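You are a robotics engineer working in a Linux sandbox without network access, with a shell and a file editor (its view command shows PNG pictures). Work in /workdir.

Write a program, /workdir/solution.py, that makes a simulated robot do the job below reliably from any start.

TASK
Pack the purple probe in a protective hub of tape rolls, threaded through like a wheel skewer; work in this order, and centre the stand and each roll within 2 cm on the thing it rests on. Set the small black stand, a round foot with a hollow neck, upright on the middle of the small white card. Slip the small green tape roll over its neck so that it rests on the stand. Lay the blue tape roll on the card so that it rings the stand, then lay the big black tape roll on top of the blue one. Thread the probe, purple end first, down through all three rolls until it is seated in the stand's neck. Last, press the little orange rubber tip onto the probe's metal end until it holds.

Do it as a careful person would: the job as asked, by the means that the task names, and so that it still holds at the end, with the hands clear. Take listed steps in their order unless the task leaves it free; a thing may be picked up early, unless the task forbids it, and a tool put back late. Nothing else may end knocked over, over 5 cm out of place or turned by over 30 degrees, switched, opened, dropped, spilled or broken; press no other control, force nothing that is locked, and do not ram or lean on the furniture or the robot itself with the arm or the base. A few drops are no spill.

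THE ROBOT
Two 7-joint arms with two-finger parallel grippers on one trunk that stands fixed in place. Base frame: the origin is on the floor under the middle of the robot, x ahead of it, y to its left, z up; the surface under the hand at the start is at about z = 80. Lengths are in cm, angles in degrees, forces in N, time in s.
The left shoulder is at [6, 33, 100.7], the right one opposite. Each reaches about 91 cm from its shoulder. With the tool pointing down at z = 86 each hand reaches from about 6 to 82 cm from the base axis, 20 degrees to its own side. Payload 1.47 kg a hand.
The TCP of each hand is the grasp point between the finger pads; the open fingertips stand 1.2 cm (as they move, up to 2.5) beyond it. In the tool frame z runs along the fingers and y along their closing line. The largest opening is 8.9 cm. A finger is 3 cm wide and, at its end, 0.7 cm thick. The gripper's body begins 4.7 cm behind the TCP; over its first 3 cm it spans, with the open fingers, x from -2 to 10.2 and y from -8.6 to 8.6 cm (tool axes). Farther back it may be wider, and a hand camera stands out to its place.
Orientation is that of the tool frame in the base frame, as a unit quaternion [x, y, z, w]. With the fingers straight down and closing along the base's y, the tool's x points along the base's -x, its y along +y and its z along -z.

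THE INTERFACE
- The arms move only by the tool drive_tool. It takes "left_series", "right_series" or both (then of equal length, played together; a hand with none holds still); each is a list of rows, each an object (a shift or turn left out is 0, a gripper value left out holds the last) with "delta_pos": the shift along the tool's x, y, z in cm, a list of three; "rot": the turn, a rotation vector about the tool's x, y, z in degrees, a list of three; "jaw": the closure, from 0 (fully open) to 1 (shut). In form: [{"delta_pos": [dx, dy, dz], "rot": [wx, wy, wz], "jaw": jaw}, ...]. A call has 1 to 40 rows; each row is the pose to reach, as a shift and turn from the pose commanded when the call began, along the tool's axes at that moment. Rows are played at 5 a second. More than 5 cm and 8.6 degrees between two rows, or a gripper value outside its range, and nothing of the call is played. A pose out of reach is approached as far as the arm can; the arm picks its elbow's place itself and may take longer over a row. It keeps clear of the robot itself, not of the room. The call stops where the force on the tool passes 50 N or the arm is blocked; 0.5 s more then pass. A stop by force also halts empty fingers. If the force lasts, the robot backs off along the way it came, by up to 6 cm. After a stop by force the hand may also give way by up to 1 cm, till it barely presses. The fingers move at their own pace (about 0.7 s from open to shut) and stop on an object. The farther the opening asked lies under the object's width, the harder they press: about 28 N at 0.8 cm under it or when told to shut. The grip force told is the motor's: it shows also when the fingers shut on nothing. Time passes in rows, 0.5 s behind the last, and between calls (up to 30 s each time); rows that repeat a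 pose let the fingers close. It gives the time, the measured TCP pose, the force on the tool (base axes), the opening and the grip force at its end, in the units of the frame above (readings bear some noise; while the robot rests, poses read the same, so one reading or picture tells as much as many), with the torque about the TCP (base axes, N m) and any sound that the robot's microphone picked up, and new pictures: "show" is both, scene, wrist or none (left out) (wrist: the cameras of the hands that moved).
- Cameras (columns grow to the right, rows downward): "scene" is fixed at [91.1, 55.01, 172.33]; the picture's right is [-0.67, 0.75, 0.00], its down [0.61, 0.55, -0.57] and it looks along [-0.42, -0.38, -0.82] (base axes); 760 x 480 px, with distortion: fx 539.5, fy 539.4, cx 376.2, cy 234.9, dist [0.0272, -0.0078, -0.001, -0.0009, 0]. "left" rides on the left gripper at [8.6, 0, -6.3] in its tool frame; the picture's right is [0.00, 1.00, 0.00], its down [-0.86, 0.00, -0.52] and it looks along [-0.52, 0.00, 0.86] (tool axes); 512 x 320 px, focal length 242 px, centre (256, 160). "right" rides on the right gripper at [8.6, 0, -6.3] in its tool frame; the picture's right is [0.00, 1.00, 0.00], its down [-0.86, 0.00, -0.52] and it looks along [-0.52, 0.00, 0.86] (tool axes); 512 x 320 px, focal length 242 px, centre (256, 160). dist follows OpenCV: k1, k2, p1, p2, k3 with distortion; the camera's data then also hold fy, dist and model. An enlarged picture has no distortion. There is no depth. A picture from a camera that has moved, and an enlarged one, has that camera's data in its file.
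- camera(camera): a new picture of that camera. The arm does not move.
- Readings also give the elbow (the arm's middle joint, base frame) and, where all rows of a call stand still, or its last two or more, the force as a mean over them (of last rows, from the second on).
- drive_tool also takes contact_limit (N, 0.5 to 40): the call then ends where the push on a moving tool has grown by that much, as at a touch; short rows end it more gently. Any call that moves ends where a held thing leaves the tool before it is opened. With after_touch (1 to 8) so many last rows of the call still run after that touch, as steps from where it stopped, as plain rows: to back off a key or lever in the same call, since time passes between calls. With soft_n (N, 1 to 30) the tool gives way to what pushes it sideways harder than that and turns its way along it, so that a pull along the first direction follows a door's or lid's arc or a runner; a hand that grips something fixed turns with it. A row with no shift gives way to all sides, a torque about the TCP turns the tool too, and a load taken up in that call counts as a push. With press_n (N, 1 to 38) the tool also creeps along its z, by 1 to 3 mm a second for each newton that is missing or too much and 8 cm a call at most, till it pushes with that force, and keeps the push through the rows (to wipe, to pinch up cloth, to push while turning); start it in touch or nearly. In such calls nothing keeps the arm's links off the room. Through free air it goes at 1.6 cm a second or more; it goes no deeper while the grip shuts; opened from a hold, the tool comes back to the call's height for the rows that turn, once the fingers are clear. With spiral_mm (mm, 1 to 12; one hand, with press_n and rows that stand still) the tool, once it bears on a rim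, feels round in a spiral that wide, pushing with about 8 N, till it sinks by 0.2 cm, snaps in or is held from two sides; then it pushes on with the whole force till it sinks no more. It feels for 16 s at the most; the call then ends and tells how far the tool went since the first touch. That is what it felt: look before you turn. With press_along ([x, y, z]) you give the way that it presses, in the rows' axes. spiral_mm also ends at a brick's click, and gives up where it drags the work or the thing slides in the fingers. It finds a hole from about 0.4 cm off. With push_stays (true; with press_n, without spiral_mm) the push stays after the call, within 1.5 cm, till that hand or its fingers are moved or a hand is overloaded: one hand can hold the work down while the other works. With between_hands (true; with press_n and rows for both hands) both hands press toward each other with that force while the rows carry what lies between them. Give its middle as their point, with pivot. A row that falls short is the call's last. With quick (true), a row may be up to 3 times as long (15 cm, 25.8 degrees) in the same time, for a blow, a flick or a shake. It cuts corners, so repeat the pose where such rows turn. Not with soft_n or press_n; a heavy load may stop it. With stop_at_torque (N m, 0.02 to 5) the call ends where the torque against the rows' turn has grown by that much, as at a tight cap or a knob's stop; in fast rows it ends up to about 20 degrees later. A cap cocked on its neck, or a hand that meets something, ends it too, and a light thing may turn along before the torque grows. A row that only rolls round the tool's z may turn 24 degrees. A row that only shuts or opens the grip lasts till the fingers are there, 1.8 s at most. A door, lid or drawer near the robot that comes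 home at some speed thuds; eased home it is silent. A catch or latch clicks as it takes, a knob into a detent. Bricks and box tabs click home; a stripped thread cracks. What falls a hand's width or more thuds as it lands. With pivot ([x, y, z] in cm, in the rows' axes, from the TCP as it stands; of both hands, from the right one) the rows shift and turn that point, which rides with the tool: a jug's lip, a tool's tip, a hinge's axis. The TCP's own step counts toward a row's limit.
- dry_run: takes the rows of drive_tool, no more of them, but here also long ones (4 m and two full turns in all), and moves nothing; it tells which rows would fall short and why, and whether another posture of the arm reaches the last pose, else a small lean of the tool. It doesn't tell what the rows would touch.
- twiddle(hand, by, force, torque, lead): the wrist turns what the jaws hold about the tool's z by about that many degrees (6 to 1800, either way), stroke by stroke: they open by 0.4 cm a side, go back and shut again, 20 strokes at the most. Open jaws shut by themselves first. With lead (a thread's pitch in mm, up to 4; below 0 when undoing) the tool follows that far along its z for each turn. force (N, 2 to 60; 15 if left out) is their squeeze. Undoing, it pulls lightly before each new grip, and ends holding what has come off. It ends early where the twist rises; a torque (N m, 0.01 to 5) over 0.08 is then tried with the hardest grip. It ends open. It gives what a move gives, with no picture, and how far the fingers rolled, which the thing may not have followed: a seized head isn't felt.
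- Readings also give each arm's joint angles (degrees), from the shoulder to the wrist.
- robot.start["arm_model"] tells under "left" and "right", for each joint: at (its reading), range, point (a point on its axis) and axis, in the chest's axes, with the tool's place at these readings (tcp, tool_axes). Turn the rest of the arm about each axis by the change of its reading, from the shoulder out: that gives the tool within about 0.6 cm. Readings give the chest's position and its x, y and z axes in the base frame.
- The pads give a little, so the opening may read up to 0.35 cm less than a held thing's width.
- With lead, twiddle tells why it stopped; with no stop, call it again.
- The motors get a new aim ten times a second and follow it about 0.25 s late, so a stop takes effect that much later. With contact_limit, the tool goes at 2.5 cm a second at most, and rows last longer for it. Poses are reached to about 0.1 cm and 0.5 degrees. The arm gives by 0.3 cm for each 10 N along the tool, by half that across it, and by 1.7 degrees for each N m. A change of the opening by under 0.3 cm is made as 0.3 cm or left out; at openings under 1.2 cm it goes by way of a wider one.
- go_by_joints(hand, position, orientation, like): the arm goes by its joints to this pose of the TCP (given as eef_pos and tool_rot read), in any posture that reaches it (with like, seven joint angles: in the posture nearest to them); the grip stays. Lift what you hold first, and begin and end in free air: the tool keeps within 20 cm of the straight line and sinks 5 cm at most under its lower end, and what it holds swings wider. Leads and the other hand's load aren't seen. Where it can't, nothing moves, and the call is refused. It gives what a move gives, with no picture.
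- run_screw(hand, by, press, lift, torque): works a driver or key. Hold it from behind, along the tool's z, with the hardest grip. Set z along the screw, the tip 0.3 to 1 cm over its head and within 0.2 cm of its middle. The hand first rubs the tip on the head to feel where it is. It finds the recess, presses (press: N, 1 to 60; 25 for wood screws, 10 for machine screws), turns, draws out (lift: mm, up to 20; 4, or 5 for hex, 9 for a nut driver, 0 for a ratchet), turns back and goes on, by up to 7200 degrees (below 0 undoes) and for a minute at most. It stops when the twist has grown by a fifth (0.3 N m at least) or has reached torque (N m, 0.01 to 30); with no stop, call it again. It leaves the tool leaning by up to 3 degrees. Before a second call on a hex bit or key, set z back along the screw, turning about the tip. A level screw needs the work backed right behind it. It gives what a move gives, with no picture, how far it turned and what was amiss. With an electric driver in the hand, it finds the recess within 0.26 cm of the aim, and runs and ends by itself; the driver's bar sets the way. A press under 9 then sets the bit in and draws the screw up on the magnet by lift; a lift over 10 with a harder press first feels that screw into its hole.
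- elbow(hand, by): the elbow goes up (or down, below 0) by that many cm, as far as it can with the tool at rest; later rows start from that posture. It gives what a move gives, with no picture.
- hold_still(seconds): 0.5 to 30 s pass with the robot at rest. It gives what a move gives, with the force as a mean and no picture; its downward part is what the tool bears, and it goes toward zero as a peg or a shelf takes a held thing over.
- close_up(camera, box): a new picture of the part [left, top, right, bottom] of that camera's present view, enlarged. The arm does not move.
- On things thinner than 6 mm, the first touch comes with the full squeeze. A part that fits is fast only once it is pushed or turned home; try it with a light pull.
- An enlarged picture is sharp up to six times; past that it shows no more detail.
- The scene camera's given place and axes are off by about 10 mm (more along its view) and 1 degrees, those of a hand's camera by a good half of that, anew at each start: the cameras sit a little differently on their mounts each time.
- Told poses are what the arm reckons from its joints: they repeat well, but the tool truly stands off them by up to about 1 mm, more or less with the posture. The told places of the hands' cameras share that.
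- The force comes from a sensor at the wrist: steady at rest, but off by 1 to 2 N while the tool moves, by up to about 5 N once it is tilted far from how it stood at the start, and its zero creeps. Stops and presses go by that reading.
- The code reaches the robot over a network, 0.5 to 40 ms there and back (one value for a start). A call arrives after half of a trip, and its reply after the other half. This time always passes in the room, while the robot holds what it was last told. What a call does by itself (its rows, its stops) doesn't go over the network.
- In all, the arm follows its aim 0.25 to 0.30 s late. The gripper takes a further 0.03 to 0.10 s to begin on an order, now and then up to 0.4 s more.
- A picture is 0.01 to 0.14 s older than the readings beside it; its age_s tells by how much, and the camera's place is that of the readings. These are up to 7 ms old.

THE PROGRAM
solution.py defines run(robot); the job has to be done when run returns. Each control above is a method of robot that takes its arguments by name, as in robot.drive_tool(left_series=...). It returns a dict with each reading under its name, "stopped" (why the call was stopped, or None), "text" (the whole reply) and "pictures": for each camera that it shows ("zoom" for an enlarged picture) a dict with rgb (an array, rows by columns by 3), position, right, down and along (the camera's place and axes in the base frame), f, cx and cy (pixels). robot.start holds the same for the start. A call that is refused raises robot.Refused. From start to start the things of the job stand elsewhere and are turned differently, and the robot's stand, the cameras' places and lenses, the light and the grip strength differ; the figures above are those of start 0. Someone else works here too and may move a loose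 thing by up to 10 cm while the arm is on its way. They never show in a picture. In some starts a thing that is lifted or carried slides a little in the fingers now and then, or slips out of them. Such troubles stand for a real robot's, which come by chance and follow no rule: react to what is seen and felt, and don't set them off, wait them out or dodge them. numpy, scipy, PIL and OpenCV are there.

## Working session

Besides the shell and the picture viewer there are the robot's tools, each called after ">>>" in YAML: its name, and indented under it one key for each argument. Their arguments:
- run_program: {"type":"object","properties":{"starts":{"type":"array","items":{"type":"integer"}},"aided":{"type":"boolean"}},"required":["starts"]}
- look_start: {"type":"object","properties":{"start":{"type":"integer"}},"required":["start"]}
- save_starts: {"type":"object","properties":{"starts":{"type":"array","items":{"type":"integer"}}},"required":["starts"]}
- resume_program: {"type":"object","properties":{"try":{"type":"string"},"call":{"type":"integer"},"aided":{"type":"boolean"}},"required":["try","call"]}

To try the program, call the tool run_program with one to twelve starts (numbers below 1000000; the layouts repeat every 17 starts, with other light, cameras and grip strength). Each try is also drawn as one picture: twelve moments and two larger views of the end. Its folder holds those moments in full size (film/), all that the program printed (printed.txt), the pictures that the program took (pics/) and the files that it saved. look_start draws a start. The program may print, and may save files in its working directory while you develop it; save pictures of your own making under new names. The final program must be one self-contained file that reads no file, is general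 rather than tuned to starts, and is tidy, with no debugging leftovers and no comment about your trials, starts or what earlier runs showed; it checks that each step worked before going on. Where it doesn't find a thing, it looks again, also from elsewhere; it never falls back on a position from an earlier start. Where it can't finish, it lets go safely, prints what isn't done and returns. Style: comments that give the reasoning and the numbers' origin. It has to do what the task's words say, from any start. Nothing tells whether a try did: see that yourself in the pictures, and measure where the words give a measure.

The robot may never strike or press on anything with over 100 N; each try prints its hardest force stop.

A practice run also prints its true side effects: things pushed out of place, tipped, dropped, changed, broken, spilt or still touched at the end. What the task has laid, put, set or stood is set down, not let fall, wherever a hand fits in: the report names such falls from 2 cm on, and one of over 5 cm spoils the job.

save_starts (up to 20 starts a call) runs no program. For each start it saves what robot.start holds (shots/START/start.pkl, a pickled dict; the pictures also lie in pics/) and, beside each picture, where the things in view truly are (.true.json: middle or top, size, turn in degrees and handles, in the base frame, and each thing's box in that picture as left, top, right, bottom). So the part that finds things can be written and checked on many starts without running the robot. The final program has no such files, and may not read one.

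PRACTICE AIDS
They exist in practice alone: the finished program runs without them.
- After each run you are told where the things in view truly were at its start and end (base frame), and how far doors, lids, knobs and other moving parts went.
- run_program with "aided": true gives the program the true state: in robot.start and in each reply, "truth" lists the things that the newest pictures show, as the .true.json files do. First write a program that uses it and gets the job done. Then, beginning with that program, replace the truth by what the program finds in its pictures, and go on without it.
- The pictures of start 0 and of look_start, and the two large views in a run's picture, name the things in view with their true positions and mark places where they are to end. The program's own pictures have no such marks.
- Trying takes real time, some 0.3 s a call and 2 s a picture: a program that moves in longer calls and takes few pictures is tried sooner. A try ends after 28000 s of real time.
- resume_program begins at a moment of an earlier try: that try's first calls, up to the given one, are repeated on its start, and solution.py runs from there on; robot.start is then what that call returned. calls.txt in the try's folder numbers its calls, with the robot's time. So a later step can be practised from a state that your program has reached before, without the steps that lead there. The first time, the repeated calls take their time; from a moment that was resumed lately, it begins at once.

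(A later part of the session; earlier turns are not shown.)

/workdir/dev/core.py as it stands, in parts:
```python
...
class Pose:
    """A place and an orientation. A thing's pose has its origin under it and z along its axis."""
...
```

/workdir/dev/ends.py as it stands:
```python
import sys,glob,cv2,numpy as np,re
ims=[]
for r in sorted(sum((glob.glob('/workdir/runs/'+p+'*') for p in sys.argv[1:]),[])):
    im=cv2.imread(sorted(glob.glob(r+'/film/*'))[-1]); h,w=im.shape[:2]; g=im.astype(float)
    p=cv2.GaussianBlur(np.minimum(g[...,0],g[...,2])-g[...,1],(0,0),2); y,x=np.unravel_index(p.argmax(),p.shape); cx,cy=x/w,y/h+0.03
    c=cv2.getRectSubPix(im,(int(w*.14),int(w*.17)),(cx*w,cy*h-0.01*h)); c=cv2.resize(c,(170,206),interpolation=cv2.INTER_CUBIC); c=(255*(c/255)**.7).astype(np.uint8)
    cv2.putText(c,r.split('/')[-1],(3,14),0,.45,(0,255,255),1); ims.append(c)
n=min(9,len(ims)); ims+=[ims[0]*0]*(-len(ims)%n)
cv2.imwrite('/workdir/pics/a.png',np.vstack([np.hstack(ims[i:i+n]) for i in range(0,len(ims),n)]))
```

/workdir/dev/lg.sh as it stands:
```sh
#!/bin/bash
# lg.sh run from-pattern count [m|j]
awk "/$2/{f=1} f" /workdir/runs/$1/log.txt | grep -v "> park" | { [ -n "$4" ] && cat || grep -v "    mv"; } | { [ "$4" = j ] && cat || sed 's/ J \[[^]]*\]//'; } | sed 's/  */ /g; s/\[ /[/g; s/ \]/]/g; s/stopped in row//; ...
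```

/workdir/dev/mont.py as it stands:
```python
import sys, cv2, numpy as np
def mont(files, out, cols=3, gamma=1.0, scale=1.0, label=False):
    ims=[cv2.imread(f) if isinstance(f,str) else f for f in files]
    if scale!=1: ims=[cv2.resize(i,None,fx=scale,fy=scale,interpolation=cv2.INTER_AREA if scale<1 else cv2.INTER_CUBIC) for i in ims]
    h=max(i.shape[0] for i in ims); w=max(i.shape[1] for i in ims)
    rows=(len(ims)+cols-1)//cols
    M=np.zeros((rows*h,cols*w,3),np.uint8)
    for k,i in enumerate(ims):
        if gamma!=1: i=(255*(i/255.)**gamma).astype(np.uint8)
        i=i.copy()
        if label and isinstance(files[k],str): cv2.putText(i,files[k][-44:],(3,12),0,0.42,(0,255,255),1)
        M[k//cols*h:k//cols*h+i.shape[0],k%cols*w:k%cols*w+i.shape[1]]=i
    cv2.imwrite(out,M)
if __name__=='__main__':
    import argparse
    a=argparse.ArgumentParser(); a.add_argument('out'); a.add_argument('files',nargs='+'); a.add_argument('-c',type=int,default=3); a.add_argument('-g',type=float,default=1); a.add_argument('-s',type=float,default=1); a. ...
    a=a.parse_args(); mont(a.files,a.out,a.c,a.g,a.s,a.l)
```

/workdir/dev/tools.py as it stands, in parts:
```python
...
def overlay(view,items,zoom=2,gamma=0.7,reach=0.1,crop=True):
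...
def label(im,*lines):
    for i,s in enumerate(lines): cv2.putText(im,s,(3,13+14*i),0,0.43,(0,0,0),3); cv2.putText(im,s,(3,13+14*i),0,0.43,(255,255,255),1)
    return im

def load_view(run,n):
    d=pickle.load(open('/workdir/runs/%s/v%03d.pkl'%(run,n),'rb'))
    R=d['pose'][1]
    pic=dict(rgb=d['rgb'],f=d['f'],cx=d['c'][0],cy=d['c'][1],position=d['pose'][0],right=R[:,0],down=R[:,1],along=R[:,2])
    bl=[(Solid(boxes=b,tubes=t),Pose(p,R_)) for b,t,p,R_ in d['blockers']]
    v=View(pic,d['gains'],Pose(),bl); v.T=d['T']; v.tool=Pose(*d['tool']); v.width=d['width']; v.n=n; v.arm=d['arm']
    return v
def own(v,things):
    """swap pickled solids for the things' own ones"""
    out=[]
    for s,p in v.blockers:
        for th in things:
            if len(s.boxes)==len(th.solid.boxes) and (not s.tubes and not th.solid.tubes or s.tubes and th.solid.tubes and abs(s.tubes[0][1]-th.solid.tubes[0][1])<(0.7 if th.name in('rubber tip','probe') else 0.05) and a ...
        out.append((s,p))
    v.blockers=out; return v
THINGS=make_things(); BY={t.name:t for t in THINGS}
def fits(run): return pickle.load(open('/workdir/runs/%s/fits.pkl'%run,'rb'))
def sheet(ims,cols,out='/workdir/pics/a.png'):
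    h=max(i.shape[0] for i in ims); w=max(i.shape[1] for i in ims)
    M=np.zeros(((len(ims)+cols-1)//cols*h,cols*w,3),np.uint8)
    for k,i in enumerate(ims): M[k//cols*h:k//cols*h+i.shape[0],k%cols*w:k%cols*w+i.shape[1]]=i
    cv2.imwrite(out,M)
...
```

>>> run_program:
  starts: [110,111,112,113,114,115,116,117]

```text
start 110: the program ran to its end; ended at 330 s after 171 calls; force stops 0; side effects: none; picture: runs/031_start110/film.png
truly, at the start (base frame, cm): probe stand middle [75.1, -7.0, 82.7], turned 80.0 degrees; test log card middle [56.0, 23.0, 80.0], turned 97.0 degrees; insulating tape middle [56.2, 12.5, 80.9], turned -169.0 degrees; masking tape middle [51.2, 43.7, 81.2], turned 15.0 degrees; duct tape middle [53.8, -44.5, 82.4], turned -139.0 degrees; touch probe middle [50.6, -10.0, 80.8], turned -90.0 degrees; probe stand well top [75.1, -7.0, 80.8], turned 80.0 degrees; rubber tip middle [68.0, -2.0, 81.1], turned -90.0 degrees; plus jog button middle [74.2, 37.3, 85.6], slid to -0.0 (shut 0.0, open 0.4); minus jog button middle [74.2, 41.3, 85.6], slid to -0.0 (shut 0.0, open 0.4); stop knob middle [79.3, 34.9, 87.9], slid to 0.0 (shut 0.0, open 0.8)
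truly, at the end (base frame, cm): probe stand middle [56.0, 23.1, 82.8], turned 117.0 degrees; test log card middle [56.0, 23.0, 80.0], turned 97.0 degrees; insulating tape middle [56.3, 23.2, 82.3], turned -173.0 degrees; masking tape middle [55.8, 23.1, 81.3], turned 17.0 degrees; duct tape middle [55.8, 23.1, 85.0], turned -72.0 degrees; touch probe middle [56.2, 23.1, 87.3], turned -166.0 degrees; probe stand well top [56.0, 23.1, 80.9], turned 117.0 degrees; rubber tip middle [56.2, 23.1, 93.8], turned -86.0 degrees
truly, parts that move: plus jog button slides from 0 (shut) to 4 (open) mm: -0 at the start, -0 to -0 on the way, -0 at the end; minus jog button slides from 0 (shut) to 4 (open) mm: -0 at the start, -0 to -0 on the way, -0 at the end; stop knob slides from 0 (shut) to 8 (open) mm: 0 at the start, 0 to 0 on the way, 0 at the end; sweep button slides from 0 (shut) to 4 (open) mm: -0 at the start, -0 to -0 on the way, -0 at the end; angle dial turns from -120 (shut) to 120 (open) degrees: 120 at the start, 120 to 120 on the way, 120 at the end; turntable turns from 0 (shut) to 90 (open) degrees: 90 at the start, 90 to 90 on the way, 90 at the end; force plate slides from 0 (shut) to 0 (open) mm: -0 at the start, -0 to -0 on the way, -0 at the end; home button slides from 0 (shut) to 4 (open) mm: -0 at the start, -0 to -0 on the way, -0 at the end
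set the stand on the card: done
slip the green roll over its neck: done
lay the blue roll round the stand: done
lay the black roll on the blue one: done
seat the probe in the neck: done
press the rubber tip onto the probe: done
All steps are done.

start 111: the program ran to its end; ended at 370 s after 183 calls; force stops 0; side effects: none; picture: runs/031_start111/film.png
truly, at the start (base frame, cm): probe stand middle [66.8, 2.8, 82.7], turned -78.0 degrees; test log card middle [44.8, 9.9, 80.0], turned 121.0 degrees; insulating tape middle [53.6, 37.5, 80.9], turned -33.0 degrees; masking tape middle [38.4, 48.5, 81.2], turned 101.0 degrees; duct tape middle [50.0, -43.6, 82.4], turned 119.0 degrees; touch probe middle [40.6, -15.0, 80.8], turned -90.0 degrees; probe stand well top [66.8, 2.8, 80.8], turned -78.0 degrees; plus jog button middle [64.2, 32.3, 85.6], slid to -0.0 (shut 0.0, open 0.4); rubber tip middle [58.0, -7.0, 81.1], turned -90.0 degrees; minus jog button middle [64.2, 36.3, 85.6], slid to -0.0 (shut 0.0, open 0.4); stop knob middle [69.3, 29.9, 87.9], slid to 0.0 (shut 0.0, open 0.8); sweep button middle [64.2, 40.7, 85.6], slid to -0.0 (shut 0.0, open 0.4); meter switch middle [66.3, -21.7, 85.7], turned to 60.0 degrees (shut 0.0, open 60.0); home button middle [64.2, 44.7, 85.6], slid to -0.0 (shut 0.0, open 0.4); log button middle [63.7, -28.5, 85.2], slid to -0.0 (shut 0.0, open 0.4); speed dial middle [68.9, 42.3, 86.1], turned to 40.0 degrees (shut -40.0, open 40.0)
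truly, at the end (base frame, cm): probe stand middle [44.7, 9.8, 82.8], turned -67.0 degrees; test log card middle [44.8, 9.9, 80.0], turned 121.0 degrees; insulating tape middle [44.4, 9.8, 82.3], turned -83.0 degrees; masking tape middle [45.0, 9.7, 81.3], turned 105.0 degrees; duct tape middle [45.1, 10.3, 85.0], turned 127.0 degrees; touch probe middle [44.7, 9.7, 87.3], turned -43.0 degrees; probe stand well top [44.7, 9.8, 80.9], turned -67.0 degrees; go button middle [64.2, 48.7, 85.6], slid to -0.0 (shut 0.0, open 0.4); home button middle [64.2, 44.7, 85.6], slid to -0.0 (shut 0.0, open 0.4); sweep button middle [64.2, 40.7, 85.6], slid to -0.0 (shut 0.0, open 0.4); minus jog button middle [64.2, 36.3, 85.6], slid to -0.0 (shut 0.0, open 0.4); 100 g test weight middle [64.0, -52.5, 82.6], turned -90.0 degrees; 50 g test weight middle [64.0, -49.1, 82.2], turned -90.0 degrees; 20 g test weight middle [64.0, -46.3, 81.9], turned -90.0 degrees; 200 g test weight middle [64.0, -56.5, 83.1], turned -90.0 degrees; rubber tip middle [44.7, 9.7, 93.8], turned -85.0 degrees
truly, parts that move: plus jog button slides from 0 (shut) to 4 (open) mm: -0 at the start, -0 to -0 on the way, -0 at the end; minus jog button slides from 0 (shut) to 4 (open) mm: -0 at the start, -0 to -0 on the way, -0 at the end; stop knob slides from 0 (shut) to 8 (open) mm: 0 at the start, 0 to 0 on the way, 0 at the end; sweep button slides from 0 (shut) to 4 (open) mm: -0 at the start, -0 to -0 on the way, -0 at the end; meter switch turns from 0 (shut) to 60 (open) degrees: 60 at the start, 60 to 60 on the way, 60 at the end; home button slides from 0 (shut) to 4 (open) mm: -0 at the start, -0 to -0 on the way, -0 at the end; log button slides from 0 (shut) to 4 (open) mm: -0 at the start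, -0 to -0 on the way, -0 at the end; speed dial turns from -40 (shut) to 40 (open) degrees: 40 at the start, 40 to 40 on the way, 40 at the end
set the stand on the card: done
slip the green roll over its neck: done
lay the blue roll round the stand: done
lay the black roll on the blue one: done
seat the probe in the neck: done
press the rubber tip onto the probe: done
All steps are done.

start 112: the program ran to its end; ended at 333 s after 177 calls; force stops 0; side effects: none; picture: runs/031_start112/film.png
truly, at the start (base frame, cm): probe stand middle [69.1, -4.1, 82.7], turned -85.0 degrees; test log card middle [50.0, 6.7, 80.0], turned 163.0 degrees; insulating tape middle [61.0, 24.1, 80.9], turned 175.0 degrees; masking tape middle [60.4, 39.8, 81.2], turned -41.0 degrees; duct tape middle [45.3, -28.6, 82.4], turned 91.0 degrees; touch probe middle [45.6, -10.0, 80.8], turned -90.0 degrees; probe stand well top [69.1, -4.1, 80.8], turned -85.0 degrees; rubber tip middle [63.0, -2.0, 81.1], turned -90.0 degrees; meter switch middle [71.3, -16.7, 85.7], turned to 60.0 degrees (shut 0.0, open 60.0); log button middle [68.7, -23.5, 85.2], slid to -0.0 (shut 0.0, open 0.4)
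truly, at the end (base frame, cm): probe stand middle [50.3, 6.7, 82.8], turned -87.0 degrees; test log card middle [50.0, 6.7, 80.0], turned 163.0 degrees; insulating tape middle [50.6, 6.6, 82.3], turned 170.0 degrees; masking tape middle [50.1, 6.7, 81.3], turned -36.0 degrees; duct tape middle [50.2, 6.7, 85.0], turned 86.0 degrees; touch probe middle [50.3, 6.6, 87.3], turned -43.0 degrees; probe stand well top [50.3, 6.7, 80.9], turned -87.0 degrees
truly, parts that move: meter switch turns from 0 (shut) to 60 (open) degrees: 60 at the start, 60 to 60 on the way, 60 at the end; log button slides from 0 (shut) to 4 (open) mm: -0 at the start, -0 to -0 on the way, -0 at the end; stop knob slides from 0 (shut) to 8 (open) mm: 0 at the start, 0 to 0 on the way, 0 at the end; plus jog button slides from 0 (shut) to 4 (open) mm: -0 at the start, -0 to -0 on the way, -0 at the end; minus jog button slides from 0 (shut) to 4 (open) mm: -0 at the start, -0 to -0 on the way, -0 at the end; turntable turns from 0 (shut) to 90 (open) degrees: 90 at the start, 90 to 90 on the way, 90 at the end; force plate slides from 0 (shut) to 0 (open) mm: -0 at the start, -0 to -0 on the way, -0 at the end; angle dial turns from -120 (shut) to 120 (open) degrees: 120 at the start, 120 to 120 on the way, 120 at the end
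set the stand on the card: done
slip the green roll over its neck: done
lay the blue roll round the stand: done
lay the black roll on the blue one: done
seat the probe in the neck: done
press the rubber tip onto the probe: done
All steps are done.

start 113: the program ran to its end; ended at 315 s after 166 calls; force stops 0; side effects: none; picture: runs/031_start113/film.png
truly, at the start (base frame, cm): probe stand middle [65.4, 11.2, 82.7], turned 25.0 degrees; test log card middle [49.3, 12.9, 80.0], turned 113.0 degrees; insulating tape middle [51.7, 27.4, 80.9], turned 19.0 degrees; masking tape middle [54.6, 41.7, 81.2], turned -151.0 degrees; duct tape middle [43.0, -26.0, 82.4], turned -174.0 degrees; touch probe middle [45.6, -15.0, 80.8], turned -90.0 degrees; probe stand well top [65.4, 11.2, 80.8], turned 25.0 degrees; rubber tip middle [63.0, -7.0, 81.1], turned -90.0 degrees; meter switch middle [71.3, -21.7, 85.7], turned to 60.0 degrees (shut 0.0, open 60.0); log button middle [68.7, -28.5, 85.2], slid to -0.0 (shut 0.0, open 0.4); tare button middle [72.5, -26.3, 85.2], slid to -0.0 (shut 0.0, open 0.4); clear button middle [72.5, -30.7, 85.2], slid to -0.0 (shut 0.0, open 0.4); unit dial middle [71.3, -35.3, 85.7], turned to -40.0 degrees (shut -40.0, open 40.0); turntable middle [85.4, 5.0, 90.9], turned to 90.0 degrees (shut 0.0, open 90.0); plus jog button middle [69.2, 32.3, 85.6], slid to -0.0 (shut 0.0, open 0.4); white bar middle [87.2, 5.0, 95.0], turned -90.0 degrees
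truly, at the end (base frame, cm): probe stand middle [49.5, 13.0, 82.8], turned 33.0 degrees; test log card middle [49.3, 12.9, 80.0], turned 113.0 degrees; insulating tape middle [49.8, 13.1, 82.3], turned 14.0 degrees; masking tape middle [49.2, 12.8, 81.3], turned -148.0 degrees; duct tape middle [49.2, 12.9, 85.0], turned -171.0 degrees; touch probe middle [49.5, 13.0, 87.3], turned -58.0 degrees; probe stand well top [49.5, 13.0, 80.9], turned 33.0 degrees; rubber tip middle [49.5, 13.0, 93.8], turned -85.0 degrees
truly, parts that move: meter switch turns from 0 (shut) to 60 (open) degrees: 60 at the start, 60 to 60 on the way, 60 at the end; log button slides from 0 (shut) to 4 (open) mm: -0 at the start, -0 to -0 on the way, -0 at the end; tare button slides from 0 (shut) to 4 (open) mm: -0 at the start, -0 to -0 on the way, -0 at the end; clear button slides from 0 (shut) to 4 (open) mm: -0 at the start, -0 to -0 on the way, -0 at the end; unit dial turns from -40 (shut) to 40 (open) degrees: -40 at the start, -40 to -40 on the way, -40 at the end; turntable turns from 0 (shut) to 90 (open) degrees: 90 at the start, 90 to 90 on the way, 90 at the end; plus jog button slides from 0 (shut) to 4 (open) mm: -0 at the start, -0 to -0 on the way, -0 at the end; minus jog button slides from 0 (shut) to 4 (open) mm: -0 at the start, -0 to -0 on the way, -0 at the end
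set the stand on the card: done
slip the green roll over its neck: done
lay the blue roll round the stand: done
lay the black roll on the blue one: done
seat the probe in the neck: done
press the rubber tip onto the probe: done
All steps are done.

start 114: the program ran to its end; ended at 347 s after 182 calls; force stops 0; side effects: none; picture: runs/031_start114/film.png
truly, at the start (base frame, cm): probe stand middle [67.3, 3.0, 82.7], turned -66.0 degrees; test log card middle [49.8, 12.8, 80.0], turned -133.0 degrees; insulating tape middle [65.0, 15.6, 80.9], turned -104.0 degrees; masking tape middle [53.7, 50.0, 81.2], turned 68.0 degrees; duct tape middle [54.4, -41.6, 82.4], turned -105.0 degrees; touch probe middle [50.6, -15.0, 80.8], turned -90.0 degrees; probe stand well top [67.3, 3.0, 80.8], turned -66.0 degrees; rubber tip middle [68.0, -7.0, 81.1], turned -90.0 degrees; plus jog button middle [74.2, 32.3, 85.6], slid to -0.0 (shut 0.0, open 0.4); minus jog button middle [74.2, 36.3, 85.6], slid to -0.0 (shut 0.0, open 0.4); sweep button middle [74.2, 40.7, 85.6], slid to -0.0 (shut 0.0, open 0.4)
truly, at the end (base frame, cm): probe stand middle [49.8, 12.8, 82.8], turned -60.0 degrees; test log card middle [49.8, 12.8, 80.0], turned -133.0 degrees; insulating tape middle [49.9, 13.1, 82.3], turned -106.0 degrees; masking tape middle [49.7, 12.6, 81.3], turned 44.0 degrees; duct tape middle [49.8, 12.8, 85.0], turned -103.0 degrees; touch probe middle [49.8, 12.7, 87.3], turned -58.0 degrees; probe stand well top [49.8, 12.8, 80.9], turned -60.0 degrees; rubber tip middle [49.8, 12.7, 93.8], turned -85.0 degrees
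truly, parts that move: plus jog button slides from 0 (shut) to 4 (open) mm: -0 at the start, -0 to -0 on the way, -0 at the end; minus jog button slides from 0 (shut) to 4 (open) mm: -0 at the start, -0 to -0 on the way, -0 at the end; sweep button slides from 0 (shut) to 4 (open) mm: -0 at the start, -0 to -0 on the way, -0 at the end; stop knob slides from 0 (shut) to 8 (open) mm: 0 at the start, 0 to 0 on the way, 0 at the end; home button slides from 0 (shut) to 4 (open) mm: -0 at the start, -0 to -0 on the way, -0 at the end; angle dial turns from -120 (shut) to 120 (open) degrees: 120 at the start, 120 to 120 on the way, 120 at the end; speed dial turns from -40 (shut) to 40 (open) degrees: 40 at the start, 40 to 40 on the way, 40 at the end; go button slides from 0 (shut) to 4 (open) mm: -0 at the start, -0 to -0 on the way, -0 at the end
set the stand on the card: done
slip the green roll over its neck: done
the blue roll slipped out of the fingers; trying again
lay the blue roll round the stand: done
lay the black roll on the blue one: done
seat the probe in the neck: done
press the rubber tip onto the probe: done
All steps are done.

start 115: the program ran to its end; ended at 521 s after 290 calls; force stops 0; side effects: none; picture: runs/031_start115/film.png
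truly, at the start (base frame, cm): probe stand middle [71.5, -0.3, 82.7], turned 135.0 degrees; test log card middle [53.0, -4.8, 80.0], turned 51.0 degrees; insulating tape middle [57.2, 11.3, 80.9], turned -84.0 degrees; masking tape middle [57.5, 42.7, 81.2], turned 77.0 degrees; duct tape middle [56.7, -39.1, 82.4], turned -18.0 degrees; touch probe middle [45.6, -20.0, 80.8], turned -90.0 degrees; probe stand well top [71.5, -0.3, 80.8], turned 135.0 degrees; rubber tip middle [63.0, -12.0, 81.1], turned -90.0 degrees; meter switch middle [71.3, -26.7, 85.7], turned to 60.0 degrees (shut 0.0, open 60.0); log button middle [68.7, -33.5, 85.2], slid to -0.0 (shut 0.0, open 0.4); plus jog button middle [69.2, 27.3, 85.6], slid to -0.0 (shut 0.0, open 0.4)
truly, at the end (base frame, cm): probe stand middle [53.0, -4.9, 82.8], turned 136.0 degrees; test log card middle [53.0, -4.8, 80.0], turned 51.0 degrees; insulating tape middle [53.3, -5.1, 82.3], turned -86.0 degrees; masking tape middle [52.8, -4.8, 81.3], turned 80.0 degrees; duct tape middle [53.4, -4.6, 85.0], turned -18.0 degrees; touch probe middle [52.9, -4.9, 87.3], turned -45.0 degrees; probe stand well top [53.0, -4.9, 80.9], turned 136.0 degrees
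truly, parts that move: meter switch turns from 0 (shut) to 60 (open) degrees: 60 at the start, 60 to 60 on the way, 60 at the end; log button slides from 0 (shut) to 4 (open) mm: -0 at the start, -0 to -0 on the way, -0 at the end; plus jog button slides from 0 (shut) to 4 (open) mm: -0 at the start, -0 to -0 on the way, -0 at the end; turntable turns from 0 (shut) to 90 (open) degrees: 90 at the start, 90 to 90 on the way, 90 at the end; force plate slides from 0 (shut) to 0 (open) mm: -0 at the start, -0 to -0 on the way, -0 at the end; tare button slides from 0 (shut) to 4 (open) mm: -0 at the start, -0 to -0 on the way, -0 at the end; stop knob slides from 0 (shut) to 8 (open) mm: 0 at the start, 0 to 0 on the way, 0 at the end; clear button slides from 0 (shut) to 4 (open) mm: -0 at the start, -0 to -0 on the way, -0 at the end
set the stand on the card: done
slip the green roll over its neck: done
lay the blue roll round the stand: done
lay the black roll on the blue one: done
seat the probe in the neck: done
the rubber tip does not go onto the probe; trying again
press the rubber tip onto the probe: not yet
press the rubber tip onto the probe: done
All steps are done.

start 116: the program ran to its end; ended at 307 s after 166 calls; force stops 0; side effects: none; picture: runs/031_start116/film.png
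truly, at the start (base frame, cm): probe stand middle [70.4, 4.5, 82.7], turned -111.0 degrees; test log card middle [47.1, 4.8, 80.0], turned 170.0 degrees; insulating tape middle [57.9, 17.4, 80.9], turned -24.0 degrees; masking tape middle [54.3, 32.1, 81.2], turned -44.0 degrees; duct tape middle [52.1, -36.7, 82.4], turned 45.0 degrees; touch probe middle [45.6, -15.0, 80.8], turned -90.0 degrees; probe stand well top [70.4, 4.5, 80.8], turned -111.0 degrees; plus jog button middle [69.2, 32.3, 85.6], slid to -0.0 (shut 0.0, open 0.4); minus jog button middle [69.2, 36.3, 85.6], slid to -0.0 (shut 0.0, open 0.4); stop knob middle [74.3, 29.9, 87.9], slid to 0.0 (shut 0.0, open 0.8); sweep button middle [69.2, 40.7, 85.6], slid to -0.0 (shut 0.0, open 0.4); rubber tip middle [63.0, -7.0, 81.1], turned -90.0 degrees; home button middle [69.2, 44.7, 85.6], slid to -0.0 (shut 0.0, open 0.4); log button middle [68.7, -28.5, 85.2], slid to -0.0 (shut 0.0, open 0.4); meter switch middle [71.3, -21.7, 85.7], turned to 60.0 degrees (shut 0.0, open 60.0); speed dial middle [73.9, 42.3, 86.1], turned to 40.0 degrees (shut -40.0, open 40.0)
truly, at the end (base frame, cm): probe stand middle [47.1, 4.8, 82.8], turned -115.0 degrees; test log card middle [47.1, 4.8, 80.0], turned 171.0 degrees; insulating tape middle [47.4, 4.6, 82.3], turned -16.0 degrees; masking tape middle [46.8, 5.1, 81.3], turned -41.0 degrees; duct tape middle [47.6, 5.0, 85.0], turned 36.0 degrees; touch probe middle [47.1, 4.7, 87.3], turned -59.0 degrees
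truly, parts that move: plus jog button slides from 0 (shut) to 4 (open) mm: -0 at the start, -0 to -0 on the way, -0 at the end; minus jog button slides from 0 (shut) to 4 (open) mm: -0 at the start, -0 to -0 on the way, -0 at the end; stop knob slides from 0 (shut) to 8 (open) mm: 0 at the start, 0 to 0 on the way, 0 at the end; sweep button slides from 0 (shut) to 4 (open) mm: -0 at the start, -0 to -0 on the way, -0 at the end; home button slides from 0 (shut) to 4 (open) mm: -0 at the start, -0 to -0 on the way, -0 at the end; log button slides from 0 (shut) to 4 (open) mm: -0 at the start, -0 to -0 on the way, -0 at the end; meter switch turns from 0 (shut) to 60 (open) degrees: 60 at the start, 60 to 60 on the way, 60 at the end; speed dial turns from -40 (shut) to 40 (open) degrees: 40 at the start, 40 to 40 on the way, 40 at the end
set the stand on the card: done
slip the green roll over its neck: done
lay the blue roll round the stand: done
lay the black roll on the blue one: done
seat the probe in the neck: done
press the rubber tip onto the probe: done
All steps are done.

start 117: the program ran to its end; ended at 649 s after 352 calls; force stops 0; side effects: none; picture: runs/031_start117/film.png
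truly, at the start (base frame, cm): probe stand middle [76.4, 7.5, 82.7], turned 11.0 degrees; test log card middle [50.7, 18.1, 80.0], turned 47.0 degrees; insulating tape middle [48.9, 3.0, 80.9], turned 66.0 degrees; masking tape middle [58.4, 36.5, 81.2], turned -29.0 degrees; duct tape middle [59.9, -44.7, 82.4], turned -157.0 degrees; touch probe middle [50.6, -15.0, 80.8], turned -90.0 degrees; probe stand well top [76.4, 7.5, 80.8], turned 11.0 degrees; plus jog button middle [74.2, 32.3, 85.6], slid to -0.0 (shut 0.0, open 0.4); rubber tip middle [68.0, -7.0, 81.1], turned -90.0 degrees; minus jog button middle [74.2, 36.3, 85.6], slid to -0.0 (shut 0.0, open 0.4); stop knob middle [79.3, 29.9, 87.9], slid to 0.0 (shut 0.0, open 0.8); sweep button middle [74.2, 40.7, 85.6], slid to -0.0 (shut 0.0, open 0.4)
truly, at the end (base frame, cm): probe stand middle [50.8, 18.1, 82.8], turned 27.0 degrees; test log card middle [50.7, 18.1, 80.0], turned 47.0 degrees; insulating tape middle [51.0, 18.2, 82.3], turned 68.0 degrees; masking tape middle [50.5, 17.9, 81.3], turned -38.0 degrees; duct tape middle [50.7, 18.0, 85.0], turned -153.0 degrees; touch probe middle [51.0, 18.2, 87.3], turned -9.0 degrees; probe stand well top [50.8, 18.1, 80.9], turned 27.0 degrees; rubber tip middle [51.0, 18.2, 93.8], turned 11.0 degrees
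truly, parts that move: plus jog button slides from 0 (shut) to 4 (open) mm: -0 at the start, -0 to -0 on the way, -0 at the end; minus jog button slides from 0 (shut) to 4 (open) mm: -0 at the start, -0 to -0 on the way, -0 at the end; stop knob slides from 0 (shut) to 8 (open) mm: 0 at the start, 0 to 0 on the way, 0 at the end; sweep button slides from 0 (shut) to 4 (open) mm: -0 at the start, -0 to -0 on the way, -0 at the end; home button slides from 0 (shut) to 4 (open) mm: -0 at the start, -0 to -0 on the way, -0 at the end; angle dial turns from -120 (shut) to 120 (open) degrees: 120 at the start, 120 to 120 on the way, 120 at the end; speed dial turns from -40 (shut) to 40 (open) degrees: 40 at the start, 40 to 40 on the way, 40 at the end; go button slides from 0 (shut) to 4 (open) mm: -0 at the start, -0 to -0 on the way, -0 at the end
set the stand on the card: done
slip the green roll over its neck: done
lay the blue roll round the stand: done
lay the black roll on the blue one: done
the probe slipped out of the fingers; trying again
the probe slipped out of the fingers; trying again
seat the probe in the neck: done
the rubber tip does not go onto the probe; trying again
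the rubber tip slipped out of the fingers; trying again
press the rubber tip onto the probe: done
All steps are done.
```

```bash
cd /workdir; python3 dev/ends.py 031; for s in 110 111 112 113 114 115 116 117; do echo $s $(grep -c "contact=11" runs/031_start$s/log.txt) $(python3 -c "
import pickle;st=pickle.load(open('runs/031_start$s/start.pkl','rb'));print([v['age_s'] for v in st['pictures'].values()])"); done; for s in 101 102 103 104 105 106 107 108 109; do echo -n "$s:$(grep -c "contact=11" runs/024_start$s/log.txt) "; done; echo; dev/lg.sh 031_start115 "> press_on" 110 m | awk '{k=$1" "$2" "$3} k!=p{print} {p=k}'
```

```text
110 1 [0.089, 0.089, 0.066]
111 2 [0.089, 0.041, 0.037]
112 2 [0.036, 0.02, 0.019]
113 1 [0.123, 0.107, 0.129]
114 2 [0.069, 0.042, 0.032]
115 12 [0.038, 0.029, 0.027]
116 2 [0.064, 0.027, 0.027]
117 14 [0.08, 0.03, 0.03]
101:3 102:1 103:1 104:1 105:1 106:1 107:3 108:1 109:7 
c146 > press_on right 
c146 > plan_yaw right 
c146 -> 180
c147 mv r 14 [52.93 -4.96 98.62] w 1.6 F [-0.2 -0.3 -0.1] 
c148 v53 look_in_hand rubber tip q 1.00 [52.76 -5.12 96.88] tilt 1.8 
c149 v54 sight_probe probe q 0.94 [52.89 -5.12 87.3] tilt 0.0 
c150 mv r 4 [53.06 -4.96 96.95] w 1.6 F [-0.2 -0.2 -0.3] 
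c151 mv r 26 contact=11 [53.13 -4.89 96.33] w 1.6 F [-0.3 0. 0.9]  11  TOUCH
c152 v55 look_in_hand rubber tip q 1.00 [52.9 -5.04 94.56] tilt 1.7 
c153 v56 sight_probe probe q 0.99 [52.78 -5.07 87.08] tilt 0.0 
c154 mv r 3 [53.05 -5. 96.74] w 1.6 F [-0.1 -0.3 -0.4] 
c155 mv r 3 [53.15 -4.94 96.87] w 1.6 F [-0.4 -0.3 -0.2] 
c156 mv r 3 [53.14 -4.94 96.87] w 1.6 F [-0.4 -0.5 -0.2] 
c157 mv r 3 [52.99 -4.94 96.84] w 1.6 F [-0.3 0. -0.1] 
c158 mv r 3 [52.99 -4.93 96.84] w 1.6 F [-0.1 0.2 0.] 
c159 mv r 26 contact=11 [53.12 -4.87 96.33] w 1.6 F [-0.3 -0.4 1.]  10  TOUCH
c160 v57 look_in_hand rubber tip q 1.00 [52.79 -4.99 94.54] tilt 1.2 
c161 v58 sight_probe probe q 0.98 [52.72 -5.05 87.07] tilt 0.0 
c162 mv r 3 [53.06 -4.92 96.77] w 1.6 F [0.2 0. -0.1] 
c163 mv r 3 [53.07 -4.96 96.88] w 1.6 F [-0.2 -0.2 0.1] 
c164 mv r 26 contact=11 [53.24 -4.91 96.35] w 1.6 F [-0.2 -0.2 1.4]  11  TOUCH
c165 v59 look_in_hand rubber tip q 0.99 [52.82 -5. 94.57] tilt 0.7 
c166 v60 sight_probe probe q 0.98 [52.81 -5.06 87.09] tilt 0.0 
c167 mv r 3 [53.09 -4.89 96.78] w 1.6 F [-0.3 -0.1 -0.1] 
c168 mv r 3 [53.28 -4.93 96.85] w 1.6 F [-0.1 -0.1 -0.2] 
c169 mv r 26 contact=11 [53.36 -4.87 96.32] w 1.6 F [-0.3 -0.2 1.9]  11  TOUCH
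c170 v61 look_in_hand rubber tip q 0.98 [52.94 -4.99 94.52] tilt 0.7 
c171 v62 sight_probe probe q 0.99 [52.75 -5.05 87.04] tilt 0.0 
c172 mv r 3 [53.25 -4.98 96.76] w 1.6 F [-0.3 0.1 -0.5] 
c173 mv r 3 [53.32 -4.91 96.88] w 1.6 F [-0.1 0. -0.1] 
c174 mv r 26 contact=11 [53.38 -4.85 96.31] w 1.6 F [-0.2 -0.3 1.3]  11  TOUCH
c175 v63 look_in_hand rubber tip q 1.00 [52.92 -4.97 94.5] tilt 0.9 
c176 v64 sight_probe probe q 0.99 [52.7 -5.07 87.02] tilt 0.1 
c177 mv r 3 [53.3 -4.94 96.73] w 1.6 F [-0.2 -0.1 -0.4] 
c178 mv r 3 [53.14 -4.91 96.86] w 1.6 F [-0.4 -0.1 -0.2] 
c179 mv r 3 [53.05 -4.98 96.86] w 1.6 F [-0.2 -0.2 0.1] 
c180 mv r 26 contact=11 [53.15 -4.87 96.38] w 1.6 F [-0.3 0. 1.2]  10  TOUCH
c181 v65 look_in_hand rubber tip q 0.88 [52.96 -4.99 94.82] tilt 1.8 
c182 v66 sight_probe probe q 0.96 [52.98 -5.02 87.34] tilt 0.1 
c183 mv r 3 [53.05 -4.93 96.86] w 1.6 F [-0.2 -0.1 -0.1] 
c184 mv r 3 [53.35 -4.87 96.8] w 1.6 F [-0.3 -0.1 -0.1] 
c185 mv r 26 contact=11 [53.42 -4.84 96.29] w 1.6 F [-0.3 -0.4 1.2]  10  TOUCH
c186 v67 look_in_hand rubber tip q 1.00 [52.94 -4.96 94.54] tilt 1.0 
c187 v68 sight_probe probe q 0.99 [52.72 -5.01 87.06] tilt 0.0 
c188 mv r 3 [53.33 -4.8 96.75] w 1.6 F [-0.1 0.1 -0.3] 
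c189 mv r 3 [53.08 -4.92 96.75] w 1.6 F [-0.2 0. -0.2] 
c190 mv r 26 contact=11 [53.21 -4.9 96.39] w 1.6 F [-0.1 0. 1.6]  10  TOUCH
c191 v69 look_in_hand rubber tip q 1.00 [52.72 -5.02 94.6] tilt 0.2 
c192 v70 sight_probe probe q 0.98 [52.81 -5.08 87.12] tilt 0.0 
c193 mv r 3 [53.07 -4.97 96.8] w 1.6 F [0. 0.1 -0.2] 
c194 mv r 3 [53.5 -4.94 96.91] w 1.6 F [-0.5 0.2 0.1] 
c195 mv r 26 contact=11 [53.61 -4.87 96.3] w 1.6 F [-0.3 0.1 1.1]  12  TOUCH
c196 v71 look_in_hand rubber tip q 0.96 [53.16 -4.98 94.57] tilt 0.6 
c197 v72 sight_probe probe q 1.00 [52.8 -5. 87.1] tilt 0.0 
c198 mv r 3 [53.53 -4.92 96.68] w 1.6 F [-0.1 0. -0.3] 
c199 mv r 3 [53.05 -4.91 96.89] w 1.6 F [-0.1 -0.1 -0.1] 
c200 mv r 26 contact=11 [53.12 -4.83 96.4] w 1.6 F [-0.5 -0.2 1.4]  11  TOUCH
c201 v73 look_in_hand rubber tip q 0.98 [52.65 -4.92 94.63] tilt 0.7 
c202 v74 sight_probe probe q 0.97 [52.81 -5.01 87.15] tilt 0.0 
c203 mv r 3 [53.07 -4.91 96.85] w 1.6 F [-0.2 -0.1 -0.1] 
c203 < press_on RAISED Setback('the rubber tip does not go onto the probe')
c203 > put_down right
c204 mv r 20 [43.88 13.03 86.39] w 1.6 F [-0.2 0. -0.4] 
c205 mv r 23 contact=3.0 [43.78 12.92 82.74] w 1.6 F [0. 0.3 0.3]  17  TOUCH
c205 > release right
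c206 mv r 2 [43.78 12.91 82.73] w 3.2 F [-0.2 0.1 0.3] 
c207 mv r 9 [44.96 12.88 91.62] w 3.2 F [-0.2 0.1 -0.3] 
c207 > search rubber tip
c208 mv r 8 [44.89 12.91 105.98] w 3.2 F [-0.2 -0.1 -0.2] 
c209 mv r 0 [29.99 -48.04 107.99] w 3.2 F [-0.1 0. 0.1] 
c210 mv l 17 [39.16 12.86 108.13] w 3.2 F [-0.6 0.4 -0.9] 
c211 > examine rubber tip 
c212 mv l 3 [39.31 12.99 106.11] w 3.2 F [-0.4 0.1 -0.6] 
c215 mv l 13 [30.83 14.99 102.75] w 3.2 F [0.1 0.3 -0.6] 
c218 mv l 20 [34.23 4.35 102.88] w 3.2 F [-0.6 0. -0.7] 
c221 mv l 4 [34.21 4.36 106.] w 3.2 F [-0.2 0.6 -0.9] 
c222 mv l 0 [51.04 9.05 105.99] w 3.2 F [-0.2 0. -0.6] 
c223 mv l 3 [51.02 9. 104.96] w 3.2 F [-0.3 0.1 -0.7] 
c226 mv l 10 [45.52 25.56 102.7] w 3.2 F [-0.2 -0.1 -0.5] 
c228 v85 examine rubber tip q 0.94 [43.49 12.96 80.54] tilt 179.5 
c228 agree 1.00
c228 -> True
c228 > pick rubber tip 
c228 > plan_grasp rubber tip 
c228 < plan_grasp RAISED NoRoom('there is no room for the hand')
c228 < pick RAISED NoRoom('there is no room for the hand')
c228 > set_aside rubber tip
c228 > pick rubber tip
c228 > plan_grasp rubber tip 
c228 grasp left [44.17 14.26 82.59] 61.61446750597696 [0.34 64.53 0.] 0.8 3.5 cpu 2.1
c229 mv l 20 [47.69 21.02 86.19] w 3.2 F [-0.2 -0.3 -0.3] 
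c230 mv l 2 [47.69 21.01 86.19] w 3.53 F [-0.5 -0.3 -0.4] 
c231 v86 confirm rubber tip q 1.00 [43.47 12.85 80.54] tilt 179.5 
```

View /workdir/pics/a.png

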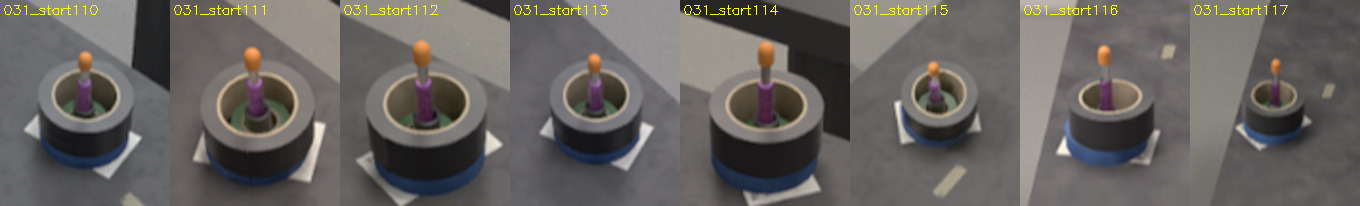

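```bash
cd /workdir/dev; python3 - <<'EOF'
from tools import *
run='031_start115'; F=fits(run); ims=[]
for n in (53,54,55,56,57,58,63,64,65,66,71,72):
    v=own(load_view(run,n),THINGS); f=max([f for f in F if f['n']==n],key=lambda f:f['q'])
    ims.append(label(overlay(v,[(BY[f['name']],Pose(*f['pose']))],zoom=1,crop=False),'v%d %s'%(n,f['name'])))
sheet([cv2.resize(i,None,fx=480/i.shape[1],fy=480/i.shape[1]) for i in ims],4)
EOF
cd ..; dev/lg.sh 031_start115 "c231 " 90 m | awk '{k=$1" "$2" "$3} k!=p{print} {p=k}' | grep -v "mv . [0-9]* \[.*w 3"
```

```text
c231 v86 confirm rubber tip q 1.00 [43.47 12.85 80.54] tilt 179.5 
c232 mv l 7 contact=5 [45.12 15.98 83.59] w 3.53 F [0.1 0. 0.] 
c233 v87 confirm rubber tip q 1.00 [43.5 12.9 80.53] tilt 179.5 
c233 > grab left rubber tip 
c234 mv l 12 contact=5 [44.19 14.15 82.59] w 3.53 F [0. 0.2 -0.1] 
c235 mv l 2 [44.2 14.15 82.59] w 1.57 F [0.2 0.3 -0.2] 
c236 mv l 5 [44.21 14.15 83.58] w 1.57 F [-0.2 0.1 -0.4] 
c236 -> True
c236 > put_down left
c237 mv l 18 [42.23 11.07 86.4] w 1.57 F [-0.5 0.5 -0.7] 
c238 mv l 23 contact=3.0 [42.27 11.03 82.9] w 1.57 F [-0.5 0.5 -0.5]  17  TOUCH
c238 > release left
c240 > search rubber tip
c242 > examine rubber tip 
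c257 v98 examine rubber tip q 0.99 [43.21 12.18 80.8] tilt 87.4 
c257 agree 0.98
c257 -> True
c257 > pick rubber tip 
c257 > plan_grasp rubber tip 
c257 grasp left [42.29 10.57 82.56] -119.72882663658807 [-0. 65. -0.] 1.45 3.5 cpu 0.3
c262 v99 confirm rubber tip q 1.00 [43.22 12.23 80.79] tilt 90.0 
c263 mv l 7 contact=5 [41.45 9.04 83.4] w 3.47 F [-0.3 0.5 -1.3] 
c264 v100 confirm rubber tip q 1.00 [43.23 12.21 80.79] tilt 90.0 
c264 > grab left rubber tip 
c265 mv l 10 contact=5 [42.27 10.59 82.5] w 3.47 F [0. 0.4 -1.3] 
c266 mv l 2 [42.27 10.59 82.5] w 1.51 F [-0.3 0.2 -1.1] 
c267 mv l 5 [42.28 10.58 83.53] w 1.51 F [0. -0.1 -1.] 
c267 -> True
c267 > press_on left 
c267 > plan_yaw left 
c267 -> 240
c268 mv l 21 [53.71 -3.58 98.7] w 1.51 F [0.2 0.2 -0.6] 
c269 v101 look_in_hand rubber tip q 1.00 [52.87 -5.04 96.93] tilt 0.8 
c270 v102 sight_probe probe q 0.99 [52.98 -5.03 87.3] tilt 0.0 
c271 mv l 4 [53.7 -3.58 96.96] w 1.51 F [-0.4 0. -0.2] 
c272 mv l 3 [53.83 -3.58 97.04] w 1.51 F [-0.3 0. -0.3] 
c273 mv l 26 contact=11 [53.87 -3.62 96.6] w 1.51 F [-0.1 0.1 1.1]  11  TOUCH
c274 v103 look_in_hand rubber tip q 1.00 [53.05 -5.07 94.84] tilt 0.5 
c275 v104 sight_probe probe q 0.92 [53.02 -4.98 87.35] tilt 0.0 
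c276 mv l 3 [53.73 -3.59 97.02] w 1.51 F [-0.4 0. -0.6] 
c277 mv l 3 [53.89 -3.58 97.14] w 1.51 F [-0.2 0.4 -0.7] 
c278 mv l 3 [53.8 -3.51 97.15] w 1.51 F [-0.2 0.4 -0.9] 
c279 mv l 26 contact=11 [53.85 -3.59 95.75] w 1.51 F [0. -0.2 1.1]  18  TOUCH
c280 v105 look_in_hand rubber tip q 0.87 [53.07 -5.05 93.95] tilt 0.9 
c281 mv l 19 contact=16 [53.93 -3.64 95.59] w 1.51 F [0.3 0. 0.8]  12  TOUCH
c281 > tip_holds left
c282 v106 sight_probe probe q 0.97 [53.05 -5.11 87.35] tilt 0.1 
c283 mv l 5 [53.85 -3.51 96.01] w 1.51 F [-0.1 -0.3 -1.1] 
c284 v107 sight_probe probe q 0.50 [52.95 -5.04 87.35] tilt 0.1 
c285 mv l 5 contact=3.0 [53.91 -3.69 95.59] w 1.51 F [-0.2 0.1 -0.2]  5  TOUCH
c285 -> True
c285 > release left
c288 v108 confirm rubber tip q 1.00 [52.89 -4.94 93.78] tilt 0.7 
```

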